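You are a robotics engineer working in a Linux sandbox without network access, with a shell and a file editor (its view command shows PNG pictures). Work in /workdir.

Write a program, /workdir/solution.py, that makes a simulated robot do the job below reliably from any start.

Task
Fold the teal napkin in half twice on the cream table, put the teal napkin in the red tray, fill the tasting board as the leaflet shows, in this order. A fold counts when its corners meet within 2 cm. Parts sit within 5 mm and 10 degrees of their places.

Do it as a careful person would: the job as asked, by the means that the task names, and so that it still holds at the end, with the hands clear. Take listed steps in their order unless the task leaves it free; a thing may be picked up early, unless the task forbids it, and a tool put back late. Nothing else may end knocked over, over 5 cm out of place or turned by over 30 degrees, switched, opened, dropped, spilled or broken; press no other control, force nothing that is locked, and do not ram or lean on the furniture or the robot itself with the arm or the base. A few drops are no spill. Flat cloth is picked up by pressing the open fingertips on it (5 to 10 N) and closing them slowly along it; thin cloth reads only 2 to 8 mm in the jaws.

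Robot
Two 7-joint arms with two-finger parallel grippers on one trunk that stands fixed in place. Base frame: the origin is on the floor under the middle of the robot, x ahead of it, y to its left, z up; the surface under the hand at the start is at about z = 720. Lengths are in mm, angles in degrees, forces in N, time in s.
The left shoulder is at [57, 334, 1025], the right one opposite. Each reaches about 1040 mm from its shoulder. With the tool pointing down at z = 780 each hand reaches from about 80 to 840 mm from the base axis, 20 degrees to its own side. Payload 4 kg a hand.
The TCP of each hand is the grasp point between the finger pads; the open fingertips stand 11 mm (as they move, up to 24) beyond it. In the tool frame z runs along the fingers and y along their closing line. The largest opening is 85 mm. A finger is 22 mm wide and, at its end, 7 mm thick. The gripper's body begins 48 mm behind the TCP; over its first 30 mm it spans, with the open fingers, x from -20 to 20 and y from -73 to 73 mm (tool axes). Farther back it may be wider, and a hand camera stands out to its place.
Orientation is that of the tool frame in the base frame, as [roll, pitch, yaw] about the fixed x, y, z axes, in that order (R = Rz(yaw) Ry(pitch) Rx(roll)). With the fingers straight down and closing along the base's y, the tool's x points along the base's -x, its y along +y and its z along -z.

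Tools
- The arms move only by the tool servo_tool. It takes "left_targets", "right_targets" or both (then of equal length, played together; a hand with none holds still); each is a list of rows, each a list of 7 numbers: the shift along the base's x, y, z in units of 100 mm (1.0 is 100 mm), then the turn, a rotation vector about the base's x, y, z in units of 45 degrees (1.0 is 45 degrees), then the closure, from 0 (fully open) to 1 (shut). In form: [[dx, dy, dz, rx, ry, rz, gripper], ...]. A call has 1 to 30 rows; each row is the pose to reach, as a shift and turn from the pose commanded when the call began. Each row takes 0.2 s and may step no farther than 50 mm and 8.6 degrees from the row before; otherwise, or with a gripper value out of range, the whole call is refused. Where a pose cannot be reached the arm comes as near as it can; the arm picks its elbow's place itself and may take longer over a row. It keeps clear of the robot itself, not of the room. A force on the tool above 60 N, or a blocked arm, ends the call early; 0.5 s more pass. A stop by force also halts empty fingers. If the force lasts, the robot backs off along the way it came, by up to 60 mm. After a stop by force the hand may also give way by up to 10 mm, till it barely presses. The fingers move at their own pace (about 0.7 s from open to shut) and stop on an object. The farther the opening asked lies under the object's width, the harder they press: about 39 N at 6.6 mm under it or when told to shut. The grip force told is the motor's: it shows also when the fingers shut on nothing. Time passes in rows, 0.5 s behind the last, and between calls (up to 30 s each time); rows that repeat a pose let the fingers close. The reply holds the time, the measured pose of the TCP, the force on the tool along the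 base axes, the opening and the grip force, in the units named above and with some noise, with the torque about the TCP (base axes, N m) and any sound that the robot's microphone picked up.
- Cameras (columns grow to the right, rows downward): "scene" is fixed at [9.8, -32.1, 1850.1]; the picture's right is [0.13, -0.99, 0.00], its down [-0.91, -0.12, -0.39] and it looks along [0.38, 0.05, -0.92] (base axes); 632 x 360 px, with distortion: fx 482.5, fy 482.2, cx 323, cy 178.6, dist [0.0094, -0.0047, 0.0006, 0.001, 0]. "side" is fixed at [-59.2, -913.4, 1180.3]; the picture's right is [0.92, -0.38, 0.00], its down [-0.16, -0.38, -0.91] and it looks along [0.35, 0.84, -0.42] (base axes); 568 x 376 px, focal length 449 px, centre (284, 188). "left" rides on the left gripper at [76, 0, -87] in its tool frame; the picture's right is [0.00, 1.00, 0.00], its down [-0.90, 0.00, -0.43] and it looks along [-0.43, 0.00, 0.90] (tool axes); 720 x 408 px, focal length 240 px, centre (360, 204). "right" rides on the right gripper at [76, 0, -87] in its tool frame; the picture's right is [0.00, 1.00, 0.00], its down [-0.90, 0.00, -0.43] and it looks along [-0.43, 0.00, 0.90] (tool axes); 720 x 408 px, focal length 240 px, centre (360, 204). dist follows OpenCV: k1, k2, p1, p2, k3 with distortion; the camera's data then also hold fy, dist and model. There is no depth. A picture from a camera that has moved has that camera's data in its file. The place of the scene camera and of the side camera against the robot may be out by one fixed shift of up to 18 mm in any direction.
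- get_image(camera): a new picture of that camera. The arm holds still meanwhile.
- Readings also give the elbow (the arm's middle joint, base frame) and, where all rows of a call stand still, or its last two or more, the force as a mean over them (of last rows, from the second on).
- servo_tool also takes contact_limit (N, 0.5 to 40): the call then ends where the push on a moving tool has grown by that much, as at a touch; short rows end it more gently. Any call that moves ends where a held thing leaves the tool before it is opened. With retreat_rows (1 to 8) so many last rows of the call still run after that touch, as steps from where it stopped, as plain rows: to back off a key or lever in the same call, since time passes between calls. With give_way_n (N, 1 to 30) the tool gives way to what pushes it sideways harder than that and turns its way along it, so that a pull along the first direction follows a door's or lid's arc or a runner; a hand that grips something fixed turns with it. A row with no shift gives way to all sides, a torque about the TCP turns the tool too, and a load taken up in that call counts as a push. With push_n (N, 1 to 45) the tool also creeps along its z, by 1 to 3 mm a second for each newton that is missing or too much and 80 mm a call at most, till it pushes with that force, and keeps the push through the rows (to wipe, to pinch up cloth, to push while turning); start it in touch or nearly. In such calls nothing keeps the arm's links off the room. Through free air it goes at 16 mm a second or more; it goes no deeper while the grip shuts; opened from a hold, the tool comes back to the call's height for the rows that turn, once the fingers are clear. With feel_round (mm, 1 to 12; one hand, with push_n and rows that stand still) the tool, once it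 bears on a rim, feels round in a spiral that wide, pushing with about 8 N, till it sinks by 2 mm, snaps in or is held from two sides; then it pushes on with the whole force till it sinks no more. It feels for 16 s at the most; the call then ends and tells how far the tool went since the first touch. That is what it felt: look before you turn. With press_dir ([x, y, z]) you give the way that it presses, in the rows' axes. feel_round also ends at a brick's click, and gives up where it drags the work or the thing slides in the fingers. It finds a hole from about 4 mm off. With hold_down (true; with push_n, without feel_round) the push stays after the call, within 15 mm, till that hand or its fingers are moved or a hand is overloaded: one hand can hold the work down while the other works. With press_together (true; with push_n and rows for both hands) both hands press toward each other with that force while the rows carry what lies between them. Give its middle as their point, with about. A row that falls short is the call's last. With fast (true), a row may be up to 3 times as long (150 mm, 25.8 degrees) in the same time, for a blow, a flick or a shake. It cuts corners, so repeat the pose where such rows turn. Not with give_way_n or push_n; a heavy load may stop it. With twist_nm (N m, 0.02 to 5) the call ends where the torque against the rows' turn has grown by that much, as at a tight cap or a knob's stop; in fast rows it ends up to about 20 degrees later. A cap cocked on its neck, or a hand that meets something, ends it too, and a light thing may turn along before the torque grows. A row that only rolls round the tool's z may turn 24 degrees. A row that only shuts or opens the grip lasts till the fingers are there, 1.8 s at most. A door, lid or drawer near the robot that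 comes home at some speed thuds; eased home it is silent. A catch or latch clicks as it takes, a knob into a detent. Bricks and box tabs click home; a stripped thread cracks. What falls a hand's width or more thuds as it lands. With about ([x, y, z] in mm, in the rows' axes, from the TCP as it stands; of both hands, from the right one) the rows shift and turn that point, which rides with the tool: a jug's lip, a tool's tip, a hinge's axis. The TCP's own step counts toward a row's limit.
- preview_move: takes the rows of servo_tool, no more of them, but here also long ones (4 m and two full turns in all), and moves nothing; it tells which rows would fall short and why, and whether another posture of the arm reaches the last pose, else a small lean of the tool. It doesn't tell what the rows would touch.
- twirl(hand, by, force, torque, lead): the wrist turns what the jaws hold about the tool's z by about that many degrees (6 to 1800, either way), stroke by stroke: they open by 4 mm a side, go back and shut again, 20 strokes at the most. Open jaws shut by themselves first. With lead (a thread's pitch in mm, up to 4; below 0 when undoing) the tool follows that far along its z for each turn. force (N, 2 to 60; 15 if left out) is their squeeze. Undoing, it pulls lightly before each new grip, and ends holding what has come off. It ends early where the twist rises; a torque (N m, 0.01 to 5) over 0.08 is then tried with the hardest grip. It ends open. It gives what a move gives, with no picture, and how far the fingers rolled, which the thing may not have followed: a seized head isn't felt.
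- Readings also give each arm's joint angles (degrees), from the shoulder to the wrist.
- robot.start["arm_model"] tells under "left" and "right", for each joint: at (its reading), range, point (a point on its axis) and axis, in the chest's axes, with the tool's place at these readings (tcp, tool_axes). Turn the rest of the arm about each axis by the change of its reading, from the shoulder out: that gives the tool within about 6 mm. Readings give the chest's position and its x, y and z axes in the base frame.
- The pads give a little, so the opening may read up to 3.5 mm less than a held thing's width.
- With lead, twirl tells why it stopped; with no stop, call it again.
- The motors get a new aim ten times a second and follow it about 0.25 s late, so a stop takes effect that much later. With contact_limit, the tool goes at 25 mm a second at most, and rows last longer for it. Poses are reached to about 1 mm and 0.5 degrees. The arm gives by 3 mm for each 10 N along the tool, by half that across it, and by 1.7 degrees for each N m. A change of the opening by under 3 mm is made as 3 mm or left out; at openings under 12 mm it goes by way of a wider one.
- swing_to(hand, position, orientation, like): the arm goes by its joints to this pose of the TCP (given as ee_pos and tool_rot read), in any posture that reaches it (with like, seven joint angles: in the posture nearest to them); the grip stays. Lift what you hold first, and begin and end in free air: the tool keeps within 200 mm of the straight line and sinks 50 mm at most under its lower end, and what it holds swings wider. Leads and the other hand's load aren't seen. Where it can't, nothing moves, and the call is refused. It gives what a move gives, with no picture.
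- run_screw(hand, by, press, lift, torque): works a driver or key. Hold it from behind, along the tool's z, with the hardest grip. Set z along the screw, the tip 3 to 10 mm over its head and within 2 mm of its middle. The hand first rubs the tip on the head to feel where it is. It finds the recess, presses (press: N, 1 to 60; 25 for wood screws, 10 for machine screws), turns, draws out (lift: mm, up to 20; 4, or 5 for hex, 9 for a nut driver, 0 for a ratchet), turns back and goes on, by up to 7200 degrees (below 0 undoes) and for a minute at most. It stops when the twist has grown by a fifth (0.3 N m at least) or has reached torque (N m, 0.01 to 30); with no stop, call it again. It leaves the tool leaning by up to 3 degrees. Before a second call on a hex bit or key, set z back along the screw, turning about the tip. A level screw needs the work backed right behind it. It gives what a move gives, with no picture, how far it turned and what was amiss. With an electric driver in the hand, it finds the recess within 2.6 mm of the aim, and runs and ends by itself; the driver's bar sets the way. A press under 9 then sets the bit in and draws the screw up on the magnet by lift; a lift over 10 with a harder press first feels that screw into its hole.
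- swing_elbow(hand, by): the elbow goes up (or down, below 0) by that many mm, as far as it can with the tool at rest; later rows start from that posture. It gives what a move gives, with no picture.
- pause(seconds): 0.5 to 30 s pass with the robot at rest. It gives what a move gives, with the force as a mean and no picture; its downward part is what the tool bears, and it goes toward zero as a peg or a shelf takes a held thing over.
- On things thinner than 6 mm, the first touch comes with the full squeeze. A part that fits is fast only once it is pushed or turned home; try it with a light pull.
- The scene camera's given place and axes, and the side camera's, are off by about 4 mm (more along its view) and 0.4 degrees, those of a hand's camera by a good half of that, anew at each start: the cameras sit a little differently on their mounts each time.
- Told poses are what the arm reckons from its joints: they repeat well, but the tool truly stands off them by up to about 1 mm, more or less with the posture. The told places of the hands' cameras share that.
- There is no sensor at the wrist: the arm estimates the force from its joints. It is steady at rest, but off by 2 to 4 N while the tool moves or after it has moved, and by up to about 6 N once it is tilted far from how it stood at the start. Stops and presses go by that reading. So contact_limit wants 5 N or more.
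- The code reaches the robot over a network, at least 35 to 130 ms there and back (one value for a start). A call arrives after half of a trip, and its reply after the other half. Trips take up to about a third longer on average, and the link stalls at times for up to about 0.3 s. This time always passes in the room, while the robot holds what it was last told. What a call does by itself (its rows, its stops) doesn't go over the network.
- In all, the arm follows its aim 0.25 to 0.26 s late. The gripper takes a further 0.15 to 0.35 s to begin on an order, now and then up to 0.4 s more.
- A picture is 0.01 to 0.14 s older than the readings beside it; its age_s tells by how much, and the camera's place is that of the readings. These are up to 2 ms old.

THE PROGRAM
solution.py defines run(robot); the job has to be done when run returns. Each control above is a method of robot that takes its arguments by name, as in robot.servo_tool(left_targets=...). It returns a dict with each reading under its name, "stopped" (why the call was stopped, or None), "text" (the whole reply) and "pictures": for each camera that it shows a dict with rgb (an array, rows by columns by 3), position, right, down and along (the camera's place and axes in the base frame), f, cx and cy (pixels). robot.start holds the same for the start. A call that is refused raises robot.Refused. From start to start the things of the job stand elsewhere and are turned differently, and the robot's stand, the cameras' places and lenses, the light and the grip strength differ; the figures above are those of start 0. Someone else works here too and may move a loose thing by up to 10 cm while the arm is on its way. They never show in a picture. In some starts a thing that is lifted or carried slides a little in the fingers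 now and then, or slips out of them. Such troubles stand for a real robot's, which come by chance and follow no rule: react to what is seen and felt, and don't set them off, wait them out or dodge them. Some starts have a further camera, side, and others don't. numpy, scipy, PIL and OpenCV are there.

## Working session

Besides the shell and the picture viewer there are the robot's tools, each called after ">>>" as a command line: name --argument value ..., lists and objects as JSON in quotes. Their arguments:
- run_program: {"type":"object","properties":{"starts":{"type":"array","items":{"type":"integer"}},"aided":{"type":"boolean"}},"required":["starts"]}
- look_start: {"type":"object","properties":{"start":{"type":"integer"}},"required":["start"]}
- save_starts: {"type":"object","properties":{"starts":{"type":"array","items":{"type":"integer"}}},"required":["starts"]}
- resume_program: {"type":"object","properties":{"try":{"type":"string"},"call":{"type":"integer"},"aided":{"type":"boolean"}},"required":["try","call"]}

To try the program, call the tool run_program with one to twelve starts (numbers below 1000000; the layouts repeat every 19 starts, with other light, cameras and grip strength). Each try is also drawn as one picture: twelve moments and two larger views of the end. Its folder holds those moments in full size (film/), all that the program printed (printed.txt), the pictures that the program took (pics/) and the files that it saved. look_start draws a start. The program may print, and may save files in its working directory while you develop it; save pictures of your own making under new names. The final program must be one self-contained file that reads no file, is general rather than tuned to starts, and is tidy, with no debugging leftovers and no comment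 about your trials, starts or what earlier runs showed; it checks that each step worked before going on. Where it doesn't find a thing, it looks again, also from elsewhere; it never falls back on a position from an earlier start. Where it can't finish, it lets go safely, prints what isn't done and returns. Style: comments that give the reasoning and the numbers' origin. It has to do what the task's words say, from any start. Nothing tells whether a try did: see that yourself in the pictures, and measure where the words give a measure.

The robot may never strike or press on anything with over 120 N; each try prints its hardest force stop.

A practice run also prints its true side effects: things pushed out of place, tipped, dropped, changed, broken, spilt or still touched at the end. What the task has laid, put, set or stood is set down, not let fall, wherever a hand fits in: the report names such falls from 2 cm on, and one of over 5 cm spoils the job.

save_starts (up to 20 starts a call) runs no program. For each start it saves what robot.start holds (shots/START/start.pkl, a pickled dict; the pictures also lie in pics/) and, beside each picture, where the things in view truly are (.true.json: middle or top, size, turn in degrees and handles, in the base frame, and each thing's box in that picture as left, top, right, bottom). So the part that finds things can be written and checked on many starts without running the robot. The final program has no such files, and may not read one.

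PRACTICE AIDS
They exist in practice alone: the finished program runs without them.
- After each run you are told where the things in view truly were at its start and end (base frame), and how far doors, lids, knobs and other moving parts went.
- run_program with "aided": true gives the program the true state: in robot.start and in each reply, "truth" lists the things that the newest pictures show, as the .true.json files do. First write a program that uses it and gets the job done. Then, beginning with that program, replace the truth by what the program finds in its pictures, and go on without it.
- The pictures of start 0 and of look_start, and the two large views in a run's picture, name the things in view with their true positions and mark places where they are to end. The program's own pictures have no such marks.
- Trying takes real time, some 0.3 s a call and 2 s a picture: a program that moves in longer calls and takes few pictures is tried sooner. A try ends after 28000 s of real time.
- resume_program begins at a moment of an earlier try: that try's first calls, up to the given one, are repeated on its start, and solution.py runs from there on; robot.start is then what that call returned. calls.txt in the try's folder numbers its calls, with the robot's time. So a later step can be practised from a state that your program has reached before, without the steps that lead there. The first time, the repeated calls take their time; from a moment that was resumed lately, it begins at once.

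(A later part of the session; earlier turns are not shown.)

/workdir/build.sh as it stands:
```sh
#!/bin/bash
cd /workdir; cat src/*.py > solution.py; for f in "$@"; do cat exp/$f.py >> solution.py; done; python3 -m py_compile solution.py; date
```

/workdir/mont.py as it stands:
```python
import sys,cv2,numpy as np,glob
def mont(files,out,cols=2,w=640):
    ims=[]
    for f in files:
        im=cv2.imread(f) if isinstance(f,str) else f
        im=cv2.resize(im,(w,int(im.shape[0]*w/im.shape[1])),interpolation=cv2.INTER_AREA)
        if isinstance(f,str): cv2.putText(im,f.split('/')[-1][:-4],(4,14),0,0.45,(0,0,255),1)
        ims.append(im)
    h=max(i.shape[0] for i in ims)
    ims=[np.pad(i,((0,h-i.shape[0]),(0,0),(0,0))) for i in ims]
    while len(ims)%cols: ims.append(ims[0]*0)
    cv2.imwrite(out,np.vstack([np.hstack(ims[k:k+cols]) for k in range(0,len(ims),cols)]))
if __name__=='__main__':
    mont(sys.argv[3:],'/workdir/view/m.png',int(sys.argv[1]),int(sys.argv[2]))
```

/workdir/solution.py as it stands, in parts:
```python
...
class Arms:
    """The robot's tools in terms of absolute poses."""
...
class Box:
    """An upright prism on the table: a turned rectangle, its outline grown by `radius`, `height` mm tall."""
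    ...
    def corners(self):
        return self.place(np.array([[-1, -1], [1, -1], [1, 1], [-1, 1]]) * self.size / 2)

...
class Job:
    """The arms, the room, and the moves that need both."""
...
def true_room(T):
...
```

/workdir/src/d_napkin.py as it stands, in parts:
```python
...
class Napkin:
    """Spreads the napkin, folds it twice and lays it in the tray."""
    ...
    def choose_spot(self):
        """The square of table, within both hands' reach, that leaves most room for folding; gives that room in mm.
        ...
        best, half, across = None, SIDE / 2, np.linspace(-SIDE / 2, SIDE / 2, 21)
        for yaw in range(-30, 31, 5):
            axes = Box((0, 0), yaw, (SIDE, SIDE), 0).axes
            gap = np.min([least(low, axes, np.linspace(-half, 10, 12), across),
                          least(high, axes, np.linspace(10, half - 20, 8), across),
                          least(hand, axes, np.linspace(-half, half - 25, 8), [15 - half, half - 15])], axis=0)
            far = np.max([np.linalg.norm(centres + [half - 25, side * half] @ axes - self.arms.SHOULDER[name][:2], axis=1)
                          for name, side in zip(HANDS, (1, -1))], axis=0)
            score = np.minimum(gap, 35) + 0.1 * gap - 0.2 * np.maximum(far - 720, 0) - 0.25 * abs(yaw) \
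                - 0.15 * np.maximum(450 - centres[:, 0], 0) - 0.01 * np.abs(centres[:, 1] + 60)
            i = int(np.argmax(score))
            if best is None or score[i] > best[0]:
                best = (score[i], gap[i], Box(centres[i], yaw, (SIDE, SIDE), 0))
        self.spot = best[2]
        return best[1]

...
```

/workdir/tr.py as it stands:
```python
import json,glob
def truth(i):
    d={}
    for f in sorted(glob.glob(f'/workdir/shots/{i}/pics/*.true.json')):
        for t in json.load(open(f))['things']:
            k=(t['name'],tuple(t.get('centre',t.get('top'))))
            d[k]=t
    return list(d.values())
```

```bash
cd /workdir; python3 -c "
from tr import *
for i in range(19):
    T={t['name']:t for t in truth(i)}; tb=T['cream table']['top']
    pos=lambda n:[round(v) for v in T[n].get('centre',T[n].get('top'))[:2]] if n in T else None
    print(i,'tb',[round(v) for v in tb[:2]],'nap',pos('teal napkin'),'tray',pos('red tray'),round(T['red tray']['yaw']),'V',pos('vanilla taster'),'S',pos('strawberry taster'),'C',pos('chocolate taster'),'rack',pos('garnish rack'),'leaf',pos('tasting leaflet'))
print(T['teal napkin'])
print(T['red tray'])
print(T['tasting board'])
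"
```

```text
0 tb [505, -100] nap [493, -136] tray [384, -403] -84 V [428, 224] S [460, 82] C [466, 393] rack [547, 237] leaf [699, 310]
1 tb [655, -150] nap [507, -193] tray [736, -493] -129 V [578, 171] S [688, -39] C [565, -16] rack [680, 175] leaf [849, 208]
2 tb [655, -50] nap [542, -59] tray [677, -361] -80 V [579, 274] S [594, 84] C [579, 384] rack None leaf None
3 tb [505, -100] nap [469, -175] tray [440, -415] -104 V [439, 100] S [582, -15] C [407, 409] rack [553, 206] leaf [699, 294]
4 tb [555, 0] nap [445, -61] tray [434, -349] -116 V [483, 348] S [472, 147] C [569, 456] rack [601, 240] leaf [749, 410]
5 tb [555, -50] nap [542, -125] tray [421, -356] -77 V [495, 397] S [423, 85] C [507, 251] rack [595, 282] leaf [749, 360]
6 tb [555, 0] nap [512, -33] tray [622, -353] -94 V [476, 358] S [643, 97] C [529, 142] rack [595, 368] leaf [748, 409]
7 tb [555, -50] nap [458, -115] tray [553, -381] -125 V [553, 89] S [484, 229] C [479, 314] rack [583, 283] leaf None
8 tb [505, -100] nap [394, -148] tray [481, -381] -81 V [403, 419] S [500, 51] C [425, 99] rack [533, 248] leaf [683, 290]
9 tb [655, 0] nap [564, -63] tray [573, -335] -121 V [674, 479] S [552, 82] C [575, 420] rack [696, 283] leaf None
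10 tb [655, -50] nap [588, -138] tray [741, -284] -93 V [618, 370] S [494, 73] C [573, 85] rack [669, 179] leaf None
11 tb [605, -50] nap [522, -93] tray [601, -329] -79 V [542, 295] S [506, 104] C [577, 471] rack [637, 216] leaf [799, 360]
12 tb [505, 0] nap [441, 6] tray [534, -298] -87 V [425, 345] S [442, 241] C [433, 520] rack [544, 296] leaf [694, 423]
13 tb [505, -100] nap [453, -124] tray [446, -395] -54 V [441, 301] S [440, 146] C [453, 36] rack [549, 184] leaf [699, 310]
14 tb [505, -100] nap [423, -102] tray [465, -477] -106 V [472, 372] S [467, 100] C [441, 265] rack [547, 232] leaf [694, 302]
15 tb [505, -100] nap [423, -144] tray [582, -417] -107 V [431, 245] S [381, 11] C [528, 411] rack [532, 170] leaf [702, 297]
16 tb [605, -100] nap [537, -74] tray [628, -392] -68 V [529, 180] S [468, 424] C [554, 290] rack [640, 200] leaf [793, 311]
17 tb [655, -150] nap [605, -165] tray [627, -420] -102 V [593, 199] S [601, 10] C [604, 341] rack [698, 182] leaf None
18 tb [555, -50] nap [452, -34] tray [596, -350] -66 V [418, 81] S [518, 446] C [504, 366] rack [586, 257] leaf None
{'name': 'teal napkin', 'centre': [452.0, -34.0, 738.0], 'corners': [[386.0, -122.0, 721.0], [531.0, 9.0, 721.0], [484.0, 67.0, 721.0], [353.0, -26.0, 721.0]], 'top_z': 777.0, 'own_corners': [[484.0, 67.0, 721.0], [494.0, -44.0, 721.0], [479.0, -130.0, 721.0], [398.0, -29.0, 721.0]], 'lies_open': 0.23, 'box': [263, 188, 326, 229]}
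{'name': 'red tray', 'centre': [596.0, -350.0, 730.0], 'size': [230.0, 230.0, 20.0], 'yaw': -66.0, 'tilt': 0, 'foot_top_z': [720.0, 740.0], 'box': [356, 214, 489, 277]}
{'name': 'tasting board', 'centre': [380.0, 275.0, 730.0], 'size': [245.0, 96.0, 20.0], 'yaw': -90.0, 'tilt': 0, 'foot_top_z': [720.0, 740.0], 'box': [207, 170, 258, 201]}
```

```bash
cd /workdir; cat > spots.py <<'EOF'
import importlib, sys, numpy as np, cv2, pickle, time
import solution as S
from tr import truth
ims=[]
class A: SHOULDER=S.Arms.SHOULDER
for i in range(19):
    T={t['name']:t for t in truth(i)}
    room=S.true_room(T); job=S.Job(A,room); n=S.Napkin(job)
    t0=time.process_time(); g=n.choose_spot(); dt=time.process_time()-t0
    print(i,round(g),n.spot.centre,n.spot.yaw,round(dt,2))
    im=np.full((300,400,3),255,np.uint8)
    P=lambda p:(int(200-p[1]*0.3),int(300-p[0]*0.3))
    cv2.line(im,P((room.near_edge,-700)),P((room.near_edge,700)),(0,0,0)); cv2.line(im,P((room.near_edge+610,-700)),P((room.near_edge+610,700)),(0,0,0))
    for k,b in room.things.items():
        if b.size[0]==0: cv2.circle(im,P(b.centre),int(b.radius*.3),(0,0,200))
        else: cv2.polylines(im,[np.array([P(c) for c in S.Box(b.centre,b.yaw,b.size+2*b.radius,0).corners()])],True,(0,0,200))
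    cv2.polylines(im,[np.array([P(c) for c in n.spot.corners()])],True,(160,160,0),2)
    cv2.circle(im,P(T['teal napkin']['centre']),4,(160,160,0),-1)
    cv2.putText(im,f'{i} g{g:.0f}',(3,290),0,0.6,(0,0,0),2)
    ims.append(im)
from mont import mont
mont(ims,'view/m.png',5,400)
EOF
python3 - <<'EOF'
import re
s=open('/workdir/src/d_napkin.py').read()
s=s.replace("- 0.2 * np.maximum(far - 720, 0)","- 0.1 * np.maximum(far - 640, 0) - 0.4 * np.maximum(far - 740, 0)")
open('/workdir/src/d_napkin.py','w').write(s)
EOF
./build.sh common e4; python3 spots.py
```

```text
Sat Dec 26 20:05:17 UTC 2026
0 33 [ 640. -156.] 15.0 0.58
1 30 [ 534. -276.] 5.0 0.66
2 19 [ 510. -140.] 0.0 0.59
3 10 [ 360. -116.] 0.0 0.63
4 5 [442. -52.] -20.0 0.6
5 36 [ 682. -108.] 10.0 0.6
6 29 [ 450. -108.] 0.0 0.66
7 20 [ 450. -124.] -5.0 0.59
8 10 [ 392. -132.] -20.0 0.61
9 -4 [ 510. -100.] -10.0 0.59
10 28 [ 518. -180.] 0.0 0.58
11 6 [ 460. -108.] -5.0 0.58
12 30 [384. -52.] -5.0 0.58
13 2 [ 392. -148.] -10.0 0.57
14 37 [ 480. -140.] 0.0 0.58
15 30 [ 376. -228.] 0.0 0.61
16 30 [ 492. -140.] -10.0 0.6
17 9 [ 518. -188.] -5.0 0.59
18 20 [ 410. -140.] 0.0 0.6
```

View /workdir/view/m.png

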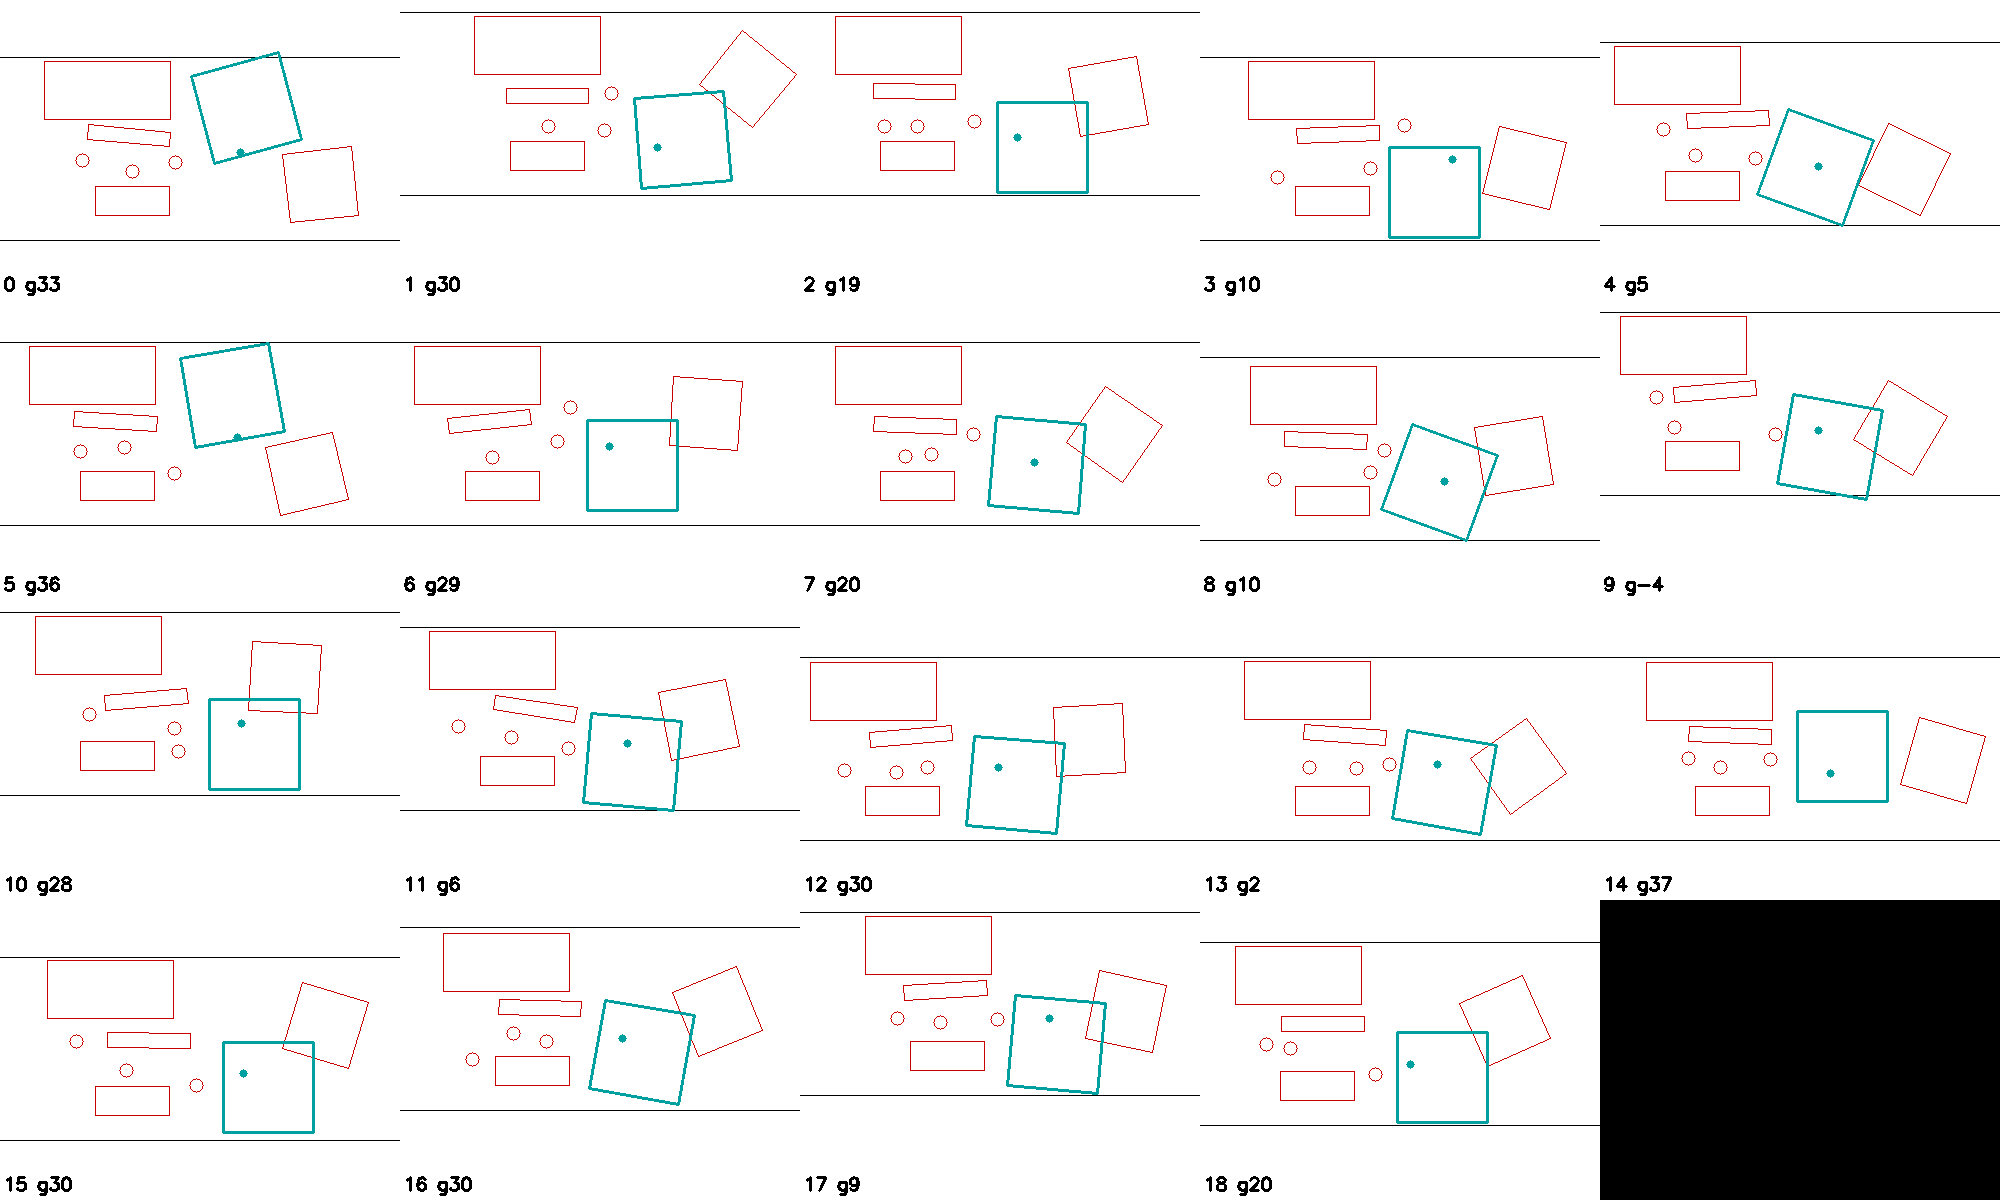

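>>> run_program --starts '[14,12]' --aided true

```text
start 14: the program crashed; ended at 189 s after 77 calls; force stops 0; side effects: none; picture: runs/009_start14/film.png
truly, at the start (base frame, mm): teal napkin middle [423.0, -102.0, 739.0], its own corners [[463.0, -1.0, 722.0], [467.0, -107.0, 721.0], [434.0, -214.0, 721.0], [340.0, -65.0, 721.0]], 23% lying open; cream table top [505.0, -100.0, 720.0], turned -90.0 degrees; red tray top [465.0, -477.0, 724.0], turned -106.0 degrees; vanilla taster middle [472.0, 372.0, 750.0], turned -89.0 degrees; wafer roll middle [551.0, 352.0, 762.0], turned -92.0 degrees; gelato spoon middle [547.0, 232.0, 771.0], turned -92.0 degrees; strawberry taster middle [467.0, 100.0, 750.0], turned -32.0 degrees; wafer roll middle [550.0, 312.0, 762.0], turned -92.0 degrees; gelato spoon middle [546.0, 192.0, 771.0], turned -92.0 degrees; chocolate taster middle [441.0, 265.0, 750.0], turned 2.0 degrees; wafer roll middle [549.0, 272.0, 762.0], turned -92.0 degrees; gelato spoon middle [545.0, 152.0, 771.0], turned -92.0 degrees; table number middle [544.0, 112.0, 771.0], turned -92.0 degrees; garnish rack middle [547.0, 232.0, 734.0], turned -92.0 degrees; tasting leaflet middle [694.0, 302.0, 853.0], turned -90.0 degrees; tasting board middle [330.0, 225.0, 730.0], turned -90.0 degrees
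truly, at the end (base frame, mm): teal napkin middle [526.0, -188.0, 726.0], its own corners [[615.0, -23.0, 721.0], [400.0, -193.0, 721.0], [609.0, -388.0, 734.0], [412.0, -185.0, 722.0]], 48% lying open; cream table top [505.0, -100.0, 720.0], turned -90.0 degrees; red tray top [465.0, -477.0, 724.0], turned -106.0 degrees; vanilla taster middle [472.0, 372.0, 750.0], turned -89.0 degrees; wafer roll middle [551.0, 352.0, 762.0], turned -92.0 degrees; gelato spoon middle [547.0, 232.0, 771.0], turned -92.0 degrees; strawberry taster middle [467.0, 100.0, 750.0], turned -32.0 degrees; wafer roll middle [550.0, 312.0, 762.0], turned -92.0 degrees; gelato spoon middle [546.0, 192.0, 771.0], turned -92.0 degrees; chocolate taster middle [441.0, 265.0, 750.0], turned 2.0 degrees; wafer roll middle [549.0, 272.0, 762.0], turned -92.0 degrees; gelato spoon middle [545.0, 152.0, 771.0], turned -92.0 degrees; table number middle [544.0, 112.0, 771.0], turned -92.0 degrees; red tray middle [465.0, -477.0, 730.0], turned -106.0 degrees; garnish rack middle [547.0, 232.0, 734.0], turned -92.0 degrees; tasting leaflet middle [694.0, 302.0, 853.0], turned -90.0 degrees
0.0], 106, [36.0, 147.0])]
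the napkin's corner is no longer where it was
TEXT 64.4 ['left hand out of reach, approached as far as the arm can: row 1 (row 1: joint 4 at its end (1 is at the shoulder); short by 13.0 mm and 0.0 degrees)']
73.8 09:47 look area 32272 True [347. 139.] NAP ([[422, -387, 746], [478, -209, 726], [445, -94, 721], [351, -276, 721]], 0.34, 766.0)
   corners [([393.0, -121.0], 123, [147.0, 50.0]), ([350.0, -277.0], 100, [89.0, 30.0]), ([450.0, -450.0], 103, [59.0, 38.0]), ([443.0, -95.0], 84, [58.0, 138.0])]
   sq 2.1 19.2
  pinch right [ 434.7 -116.9  744.7] w 2.1 19.2 dt 5.8 -69 [-0. -0.]
   fan [([432.0, -135.0], 270, 113, [28.0, 60.0]), ([379.0, -176.0], 243, 126, [128.0, 64.0]), ([390.0, -508.0], 169, 135, [28.0, 48.0]), ([423.0, -557.0], 200, 14, [106.0, 48.0]), ([522.0, -226.0], 202, 94, [17.0, 49.0]), ([534.0, -200.0], 227, 71, [105.0, 20.0])]
98.7 10:43 fan NAP ([[409, -175, 721], [380, -170, 721], [455, -372, 819], [454, -316, 721]], 0.28, 830.0)
   sq 8.4 9.1
   sq 8.4 8.7
   sq 8.4 9.1
   sq 8.4 9.4
  pinch left [ 475.8 -173.   746.2] w 8.4 8.9 dt 14.0 157 [-0. -0.]
span 236.51154529246915
138.9 12:44 look area 36628 True [279. 214.] NAP ([[565, -71, 722], [530, -26, 721], [578, -218, 735], [410, -134, 732]], 0.39, 752.0)
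   corners [([408.0, -138.0], 105, [129.0, 88.0]), ([608.0, -261.0], 70, [38.0, 118.0]), ([648.0, -30.0], 111, [38.0, 68.0]), ([591.0, 24.0], 111, [30.0, 49.0])]
   sq 12.8 18.7
  pinch right [ 589.6 -234.1  745.3] w 12.8 18.7 dt 5.3 -194 [ 0. -0.]
   fan [([475.0, -171.0], 238, 111, [18.0, 29.0]), ([452.0, -23.0], 375, 75, [58.0, 79.0]), ([384.0, -196.0], 224, 28, [109.0, 57.0]), ([380.0, -601.0], 248, 19, [276.0, 77.0]), ([434.0, -276.0], 149, 37, [8.0, 66.0]), ([451.0, -298.0], 132, 59, [62.0, 37.0]), ([491.0, -230.0], 189, 133, [39.0, 27.0])]
165.0 13:46 fan NAP ([[453, -25, 721], [479, -233, 729], [450, -416, 839], [471, -168, 730]], 0.29, 845.0)
   sq 2.1 20.6
  pinch left [454.5 -89.2 745.3] w 2.1 20.6 dt 4.8 107 [-0. -0.]
span 313.7686072638549
Traceback (most recent call last):
  File "solution.py", line 819, in run
    n.spread()
    ~~~~~~~~^^
  File "solution.py", line 774, in spread
    raise GiveUp("the napkin would not lie flat")
<run_path>.GiveUp: the napkin would not lie flat

start 12: the program crashed; ended at 70 s after 29 calls; force stops 0; side effects: none; picture: runs/009_start12/film.png
truly, at the start (base frame, mm): teal napkin middle [441.0, 6.0, 739.0], its own corners [[462.0, 109.0, 721.0], [499.0, 0.0, 721.0], [499.0, -73.0, 721.0], [361.0, -4.0, 721.0]], 22% lying open; cream table top [505.0, 0.0, 720.0], turned -90.0 degrees; red tray top [534.0, -298.0, 724.0], turned -87.0 degrees; vanilla taster middle [425.0, 345.0, 750.0], turned -78.0 degrees; wafer roll middle [534.0, 416.0, 762.0], turned -85.0 degrees; gelato spoon middle [544.0, 296.0, 771.0], turned -85.0 degrees; strawberry taster middle [442.0, 241.0, 750.0], turned 10.0 degrees; wafer roll middle [538.0, 376.0, 762.0], turned -85.0 degrees; gelato spoon middle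 [547.0, 256.0, 771.0], turned -85.0 degrees; chocolate taster middle [433.0, 520.0, 750.0], turned -49.0 degrees; wafer roll middle [541.0, 336.0, 762.0], turned -85.0 degrees; gelato spoon middle [550.0, 216.0, 771.0], turned -85.0 degrees; table number middle [553.0, 176.0, 771.0], turned -85.0 degrees; tasting leaflet middle [694.0, 423.0, 853.0], turned -90.0 degrees; garnish rack middle [544.0, 296.0, 734.0], turned -85.0 degrees; tasting board middle [330.0, 325.0, 730.0], turned -90.0 degrees
truly, at the end (base frame, mm): teal napkin middle [441.0, 6.0, 739.0], its own corners [[462.0, 109.0, 721.0], [499.0, 0.0, 721.0], [499.0, -73.0, 721.0], [361.0, -4.0, 721.0]], 22% lying open; cream table top [505.0, 0.0, 720.0], turned -90.0 degrees; red tray top [534.0, -298.0, 724.0], turned -87.0 degrees; vanilla taster middle [425.0, 345.0, 750.0], turned -78.0 degrees; wafer roll middle [534.0, 416.0, 762.0], turned -85.0 degrees; gelato spoon middle [544.0, 296.0, 771.0], turned -85.0 degrees; strawberry taster middle [442.0, 241.0, 750.0], turned 10.0 degrees; wafer roll middle [538.0, 376.0, 762.0], turned -85.0 degrees; gelato spoon middle [547.0, 256.0, 771.0], turned -85.0 degrees; chocolate taster middle [433.0, 520.0, 750.0], turned -49.0 degrees; wafer roll middle [541.0, 336.0, 762.0], turned -85.0 degrees; gelato spoon middle [550.0, 216.0, 771.0], turned -85.0 degrees; table number middle [553.0, 176.0, 771.0], turned -85.0 degrees; garnish rack middle [544.0, 296.0, 734.0], turned -85.0 degrees; tasting board middle [330.0, 325.0, 730.0], turned -90.0 degrees; tasting leaflet middle [694.0, 423.0, 853.0], turned -90.0 degrees
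gap 30.0 [384. -52.] -5.0
18.0 07:11 look area 19644 True [200. 156.] NAP ([[462, 109, 721], [499, 0, 721], [499, -73, 721], [361, -4, 721]], 0.22, 774.0)
   corners [([461.0, 104.0], 76, [39.0, 56.0]), ([331.0, -15.0], 92, [116.0, 78.0]), ([418.0, -95.0], 123, [78.0, 108.0]), ([495.0, -77.0], 82, [49.0, 78.0]), ([514.0, 82.0], 94, [49.0, 96.0])]
the napkin's corner is no longer where it was
32.3 07:24 look area 19683 True [200. 156.] NAP ([[462, 109, 721], [499, 0, 721], [499, -73, 721], [361, -4, 721]], 0.22, 774.0)
   corners [([462.0, 104.0], 76, [39.0, 56.0]), ([331.0, -15.0], 92, [117.0, 78.0]), ([418.0, -94.0], 124, [78.0, 109.0]), ([496.0, -77.0], 82, [49.0, 78.0]), ([514.0, 82.0], 96, [49.0, 104.0])]
the napkin's corner is no longer where it was
47.1 07:44 look area 19682 True [199. 157.] NAP ([[462, 109, 721], [499, 0, 721], [499, -73, 721], [361, -4, 721]], 0.22, 774.0)
   corners [([461.0, 104.0], 76, [39.0, 50.0]), ([331.0, -15.0], 92, [116.0, 79.0]), ([496.0, -77.0], 81, [49.0, 78.0]), ([514.0, 82.0], 95, [49.0, 97.0])]
the napkin's corner is no longer where it was
61.2 08:00 look area 19700 True [200. 156.] NAP ([[462, 109, 721], [499, 0, 721], [499, -73, 721], [361, -4, 721]], 0.22, 774.0)
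   corners [([462.0, 104.0], 77, [39.0, 56.0]), ([332.0, -15.0], 93, [116.0, 78.0]), ([418.0, -94.0], 124, [79.0, 108.0]), ([496.0, -77.0], 83, [49.0, 78.0]), ([515.0, 83.0], 95, [49.0, 97.0])]
the napkin's corner is no longer where it was
Traceback (most recent call last):
  File "solution.py", line 819, in run
    n.spread()
    ~~~~~~~~^^
  File "solution.py", line 774, in spread
    raise GiveUp("the napkin would not lie flat")
<run_path>.GiveUp: the napkin would not lie flat
```

```bash
cd /workdir; head -c 3000 runs/009_start14/printed.txt; ls runs/009_start14/pics/*.png runs/009_start12/pics/*.png; python3 mont.py 3 640 runs/009_start14/pics/*.png
```

```text
gap 37.417170533534275 [ 480. -140.] 0.0
8.5 07:01 look area 19568 True [212. 158.] NAP ([[463, -1, 722], [467, -107, 721], [434, -214, 721], [340, -65, 721]], 0.23, 788.0)
   corners [([465.0, -7.0], 94, [47.0, 49.0]), ([340.0, -68.0], 104, [29.0, 19.0]), ([310.0, -89.0], 105, [79.0, 29.0]), ([431.0, -212.0], 82, [69.0, 76.0]), ([511.0, -31.0], 99, [50.0, 88.0])]
   sq 5.7 2.5
   sq 5.7 2.1
   sq 5.7 2.3
   sq 1.7 21.0
  pinch right [490.3 -38.9 745.6] w 1.7 21.0 dt 13.7 -109 [0. 0.]
   fan [([450.0, -91.0], 309, 84, [60.0, 139.0]), ([392.0, -117.0], 291, 120, [149.0, 60.0]), ([352.0, -277.0], 177, 108, [78.0, 20.0]), ([347.0, -375.0], 143, 120, [39.0, 49.0]), ([377.0, -403.0], 125, 36, [25.0, 39.0]), ([386.0, -519.0], 179, 10, [30.0, 48.0]), ([391.0, -509.0], 170, 95, [19.0, 20.0]), ([421.0, -539.0], 186, 39, [108.0, 34.0]), ([495.0, -226.0], 192, 131, [139.0, 40.0])]
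40.2 08:49 fan NAP ([[428, -387, 785], [478, -208, 725], [450, -91, 721], [350, -275, 721]], 0.33, 829.0)
   sq 0.0 17.6
  pinch left [ 476.9 -222.4  778.4] w 0.0 17.6 dt 4.5 108 [ 1. -7.]
the fingers shut on no cloth
TEXT 55.3 ['left hand out of reach, approached as far as the arm can: row 5 (row 5: joint 4 at its end (1 is at the shoulder); short by 8.0 mm and 0.0 degrees)']
TEXT 57.5 ['right hand out of reach, approached as far as the arm can: row 7 (row 7: the arm would meet the other arm; short by 19.0 mm and 0.0 degrees)']
57.5 09:32 look area 20099 True [132. 203.] NAP ([[422, -387, 746], [478, -209, 726], [445, -94, 721], [351, -276, 721]], 0.34, 766.0)
   corners [([388.0, -244.0], 31, [19.0, 17.0]), ([350.0, -275.0], 99, [88.0, 30.0]), ([451.0, -447.0], 107, [58.0, 38.0]), ([478.0, -250.0], 106, [36.0, 147.0])]
the napkin's corner is no longer where it was
TEXT 64.4 ['left hand out of reach, approached as far as the arm can: row 1 (row 1: joint 4 at its end (1 is at the shoulder); short by 13.0 mm and 0.0 degrees)']
73.8 09:47 look area 32272 True [347. 139.] NAP ([[422, -387, 746], [478, -209, 726], [445, -94, 721], [351, -276, 721]], 0.34, 766.0)
   corners [([393.0, -121.0], 123, [147.0, 50.0]), ([350.0, -277.0], 100, [89.0, 30.0]), ([450.0, -450.0], 103, [59.0, 38.0]), ([443.0, -95.0], 84, [58.0, 138.0])]
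   sq 2.1 19.2
  pinch right [ 434.7 -116.9  744.7] w 2.1 19.2 dt 5.8 -69 [-0. -0.]
   fan [([432.0, -135.0], 270, 113, [28.0, 60.0]), ([379.0, -176.0], 243, 126, [128.0, 64.0]), ([390.0, -508.0], 169, 135, [28.0, 48.0]), ([423.0, -557.0], 200, 14, [106.0, 48.0]), ([522.0, -226.0], 202, 94, [17.0, 49.0]), ([534.0, -200.0], 227, 71, [105.0, 20.0])]
98.7 10:43 fan NAP ([[409, -175, 721], [380, -170, 721], [455, -372, 819], [454, -316, 721]], 0.28, 830.0)
   sq 8.4 9.1
   sq 8.4 8.7
   sq 8.4 9.1
   sq 8.4 9.4
  pinch left [ 475.8 -173.   746.2] w 8.4 8.9 dt 14.0 157 [-0. -0.]
span 236.51154529246915
138.9 12:44 look area 36628 True [279. 214.] NAP ([[565, -71, 722], [530, -26, 721], [578, -218, 735], [410, -134, 732]], 0.39, 752.0)
   corners [([408.0, -138.0], 105, [runs/009_start12/pics/000_left.png
runs/009_start12/pics/000_right.png
runs/009_start12/pics/000_scene.png
runs/009_start12/pics/000_side.png
runs/009_start12/pics/003_left.png
runs/009_start12/pics/005_right.png
runs/009_start12/pics/008_right.png
runs/009_start12/pics/014_right.png
runs/009_start12/pics/017_right.png
runs/009_start12/pics/023_right.png
runs/009_start12/pics/026_right.png
runs/009_start12/pics/032_right.png
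runs/009_start12/pics/035_right.png
runs/009_start14/pics/000_left.png
runs/009_start14/pics/000_right.png
runs/009_start14/pics/000_scene.png
runs/009_start14/pics/000_side.png
runs/009_start14/pics/002_left.png
runs/009_start14/pics/005_right.png
runs/009_start14/pics/007_right.png
runs/009_start14/pics/021_left.png
runs/009_start14/pics/033_right.png
runs/009_start14/pics/035_right.png
runs/009_start14/pics/042_right.png
runs/009_start14/pics/044_right.png
runs/009_start14/pics/047_right.png
runs/009_start14/pics/057_left.png
runs/009_start14/pics/078_right.png
runs/009_start14/pics/080_right.png
runs/009_start14/pics/090_left.png
```

View /workdir/view/m.png

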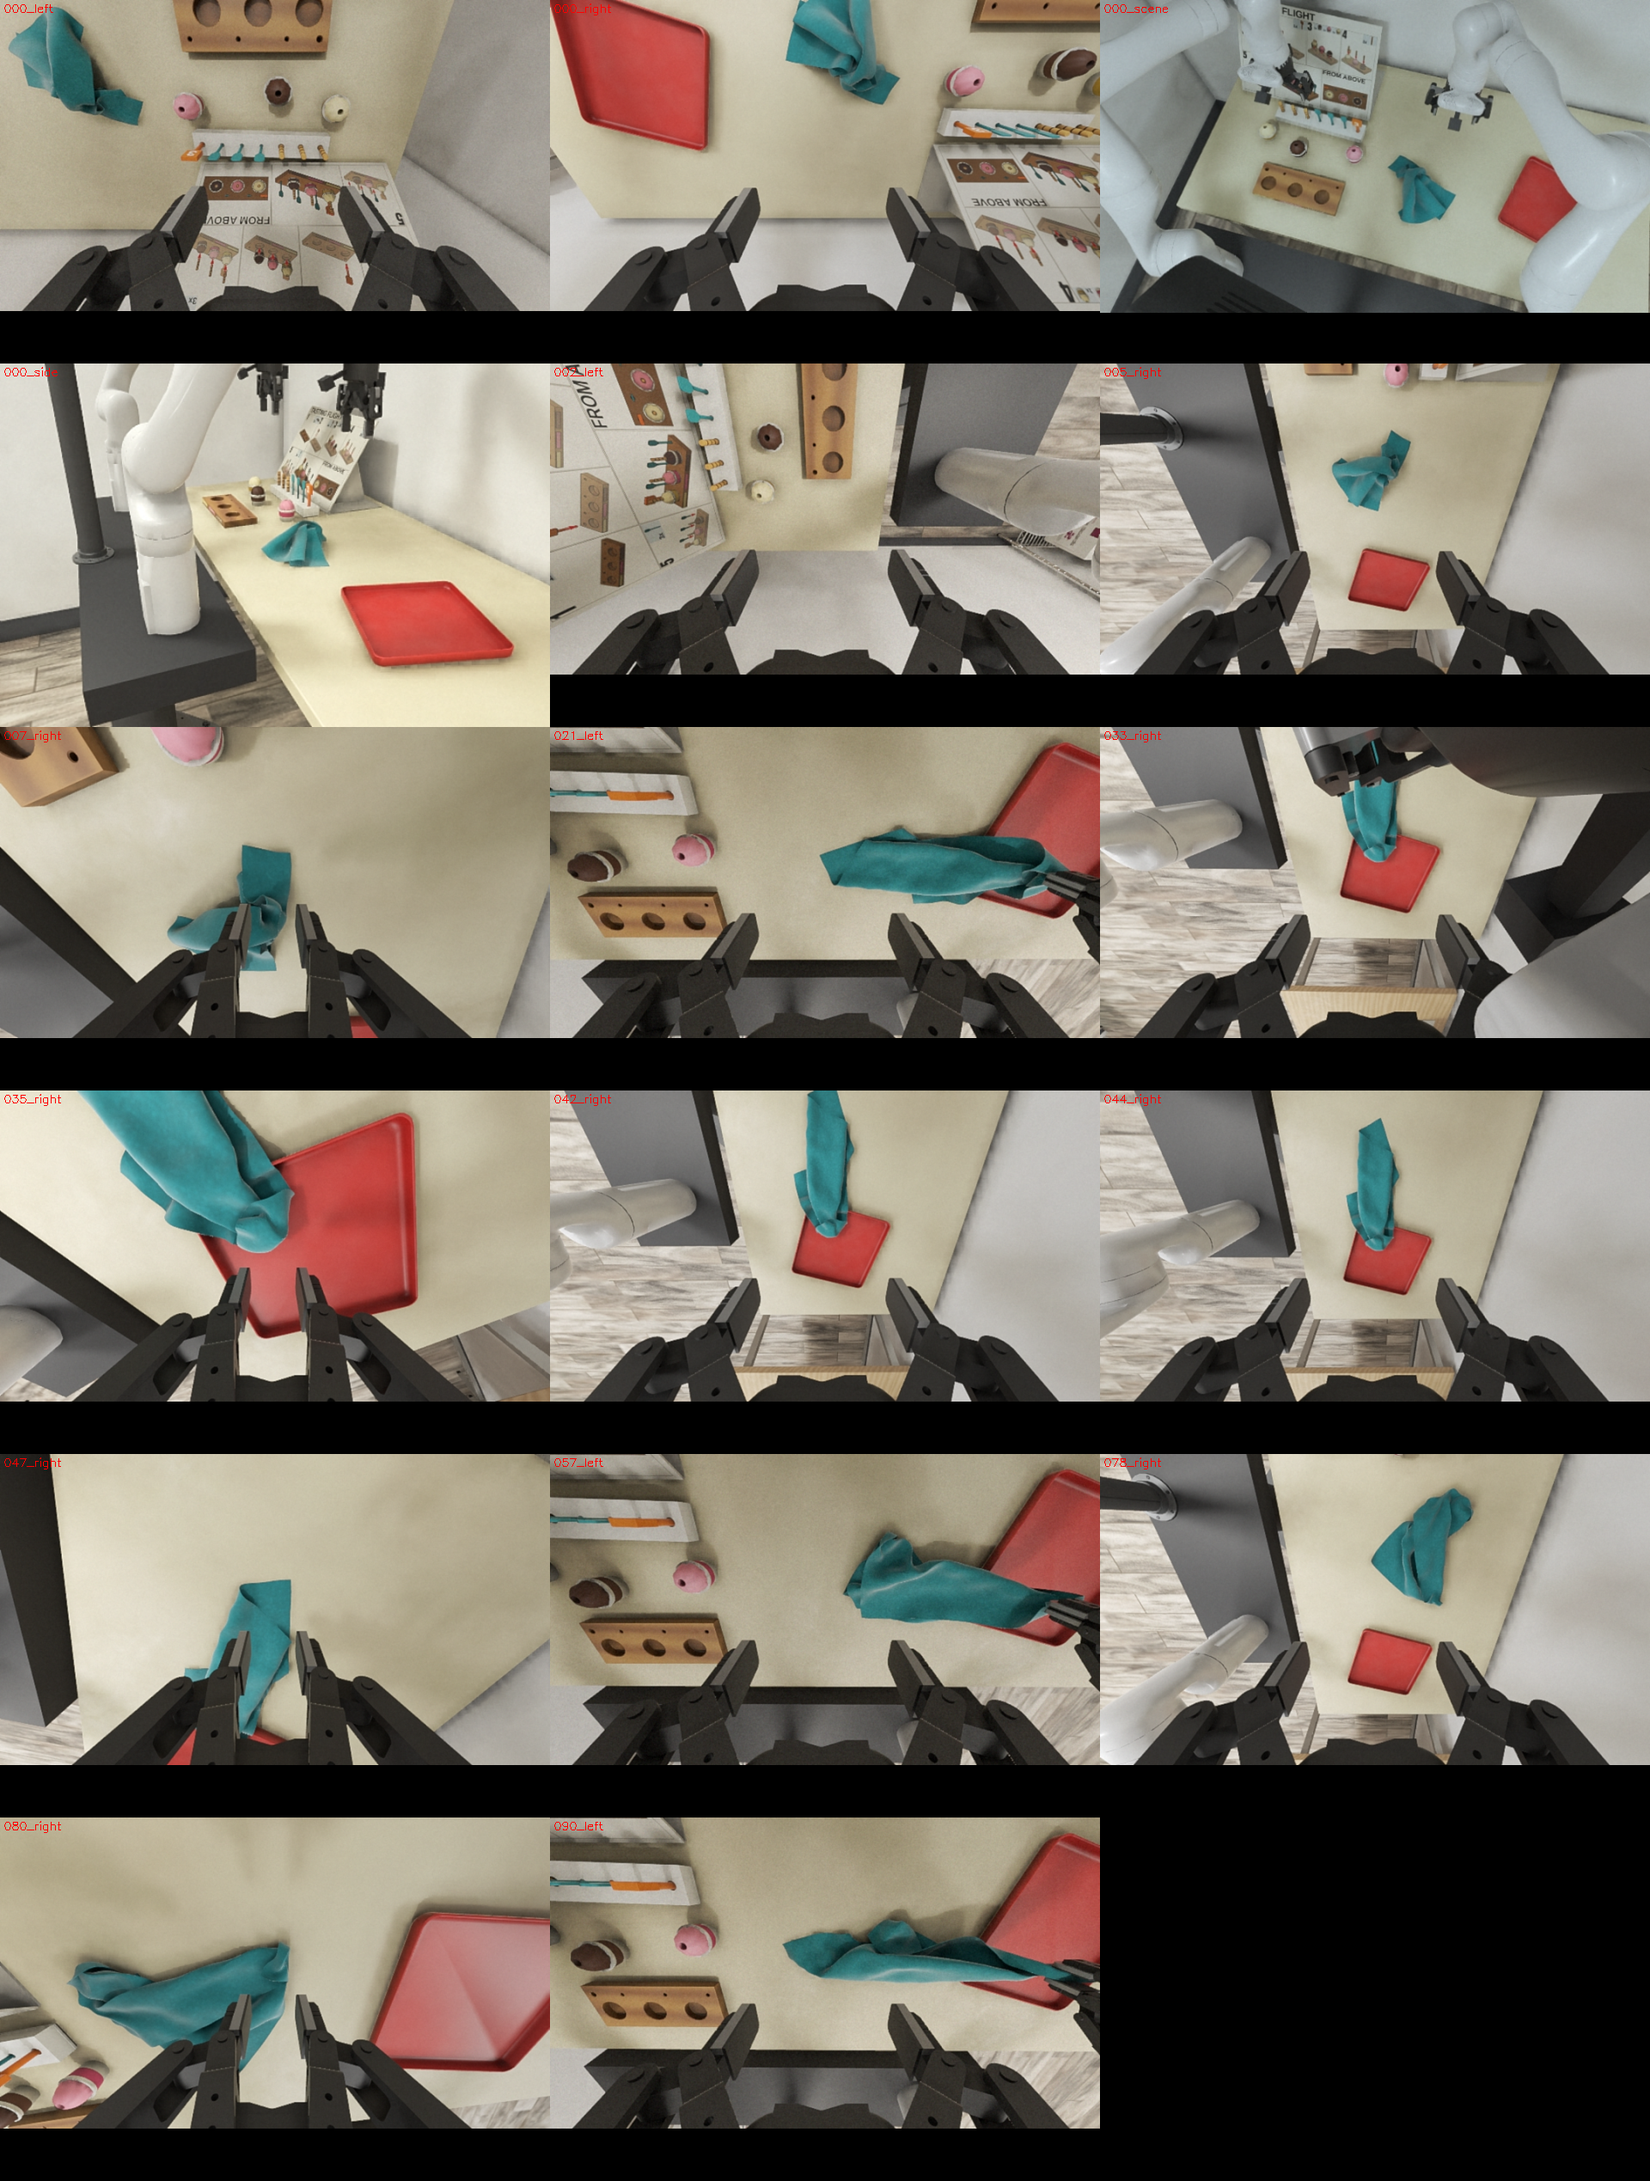

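```bash
cd /workdir; python3 - <<'EOF'
import cv2,numpy as np
from mont import mont
def crop(f,x0,y0,x1,y1):
    im=cv2.imread(f)[y0:y1,x0:x1].astype(np.float32)
    im=np.clip(im*1.5,0,255).astype(np.uint8)
    return cv2.resize(im,(600,int(600*(y1-y0)/(x1-x0))),interpolation=cv2.INTER_CUBIC)
d='runs/009_start14/pics/'
mont([crop(d+'007_right.png',200,140,420,330),crop(d+'035_right.png',140,40,360,230),crop(d+'057_left.png',370,80,590,270),crop(d+'080_right.png',70,70,400,300),crop(d+'090_left.png',290,80,560,270),crop('runs/009_start12/pics/005_right.png',290,60,450,200)],'view/m.png',3,600)
EOF
```

```text
(no output)
```

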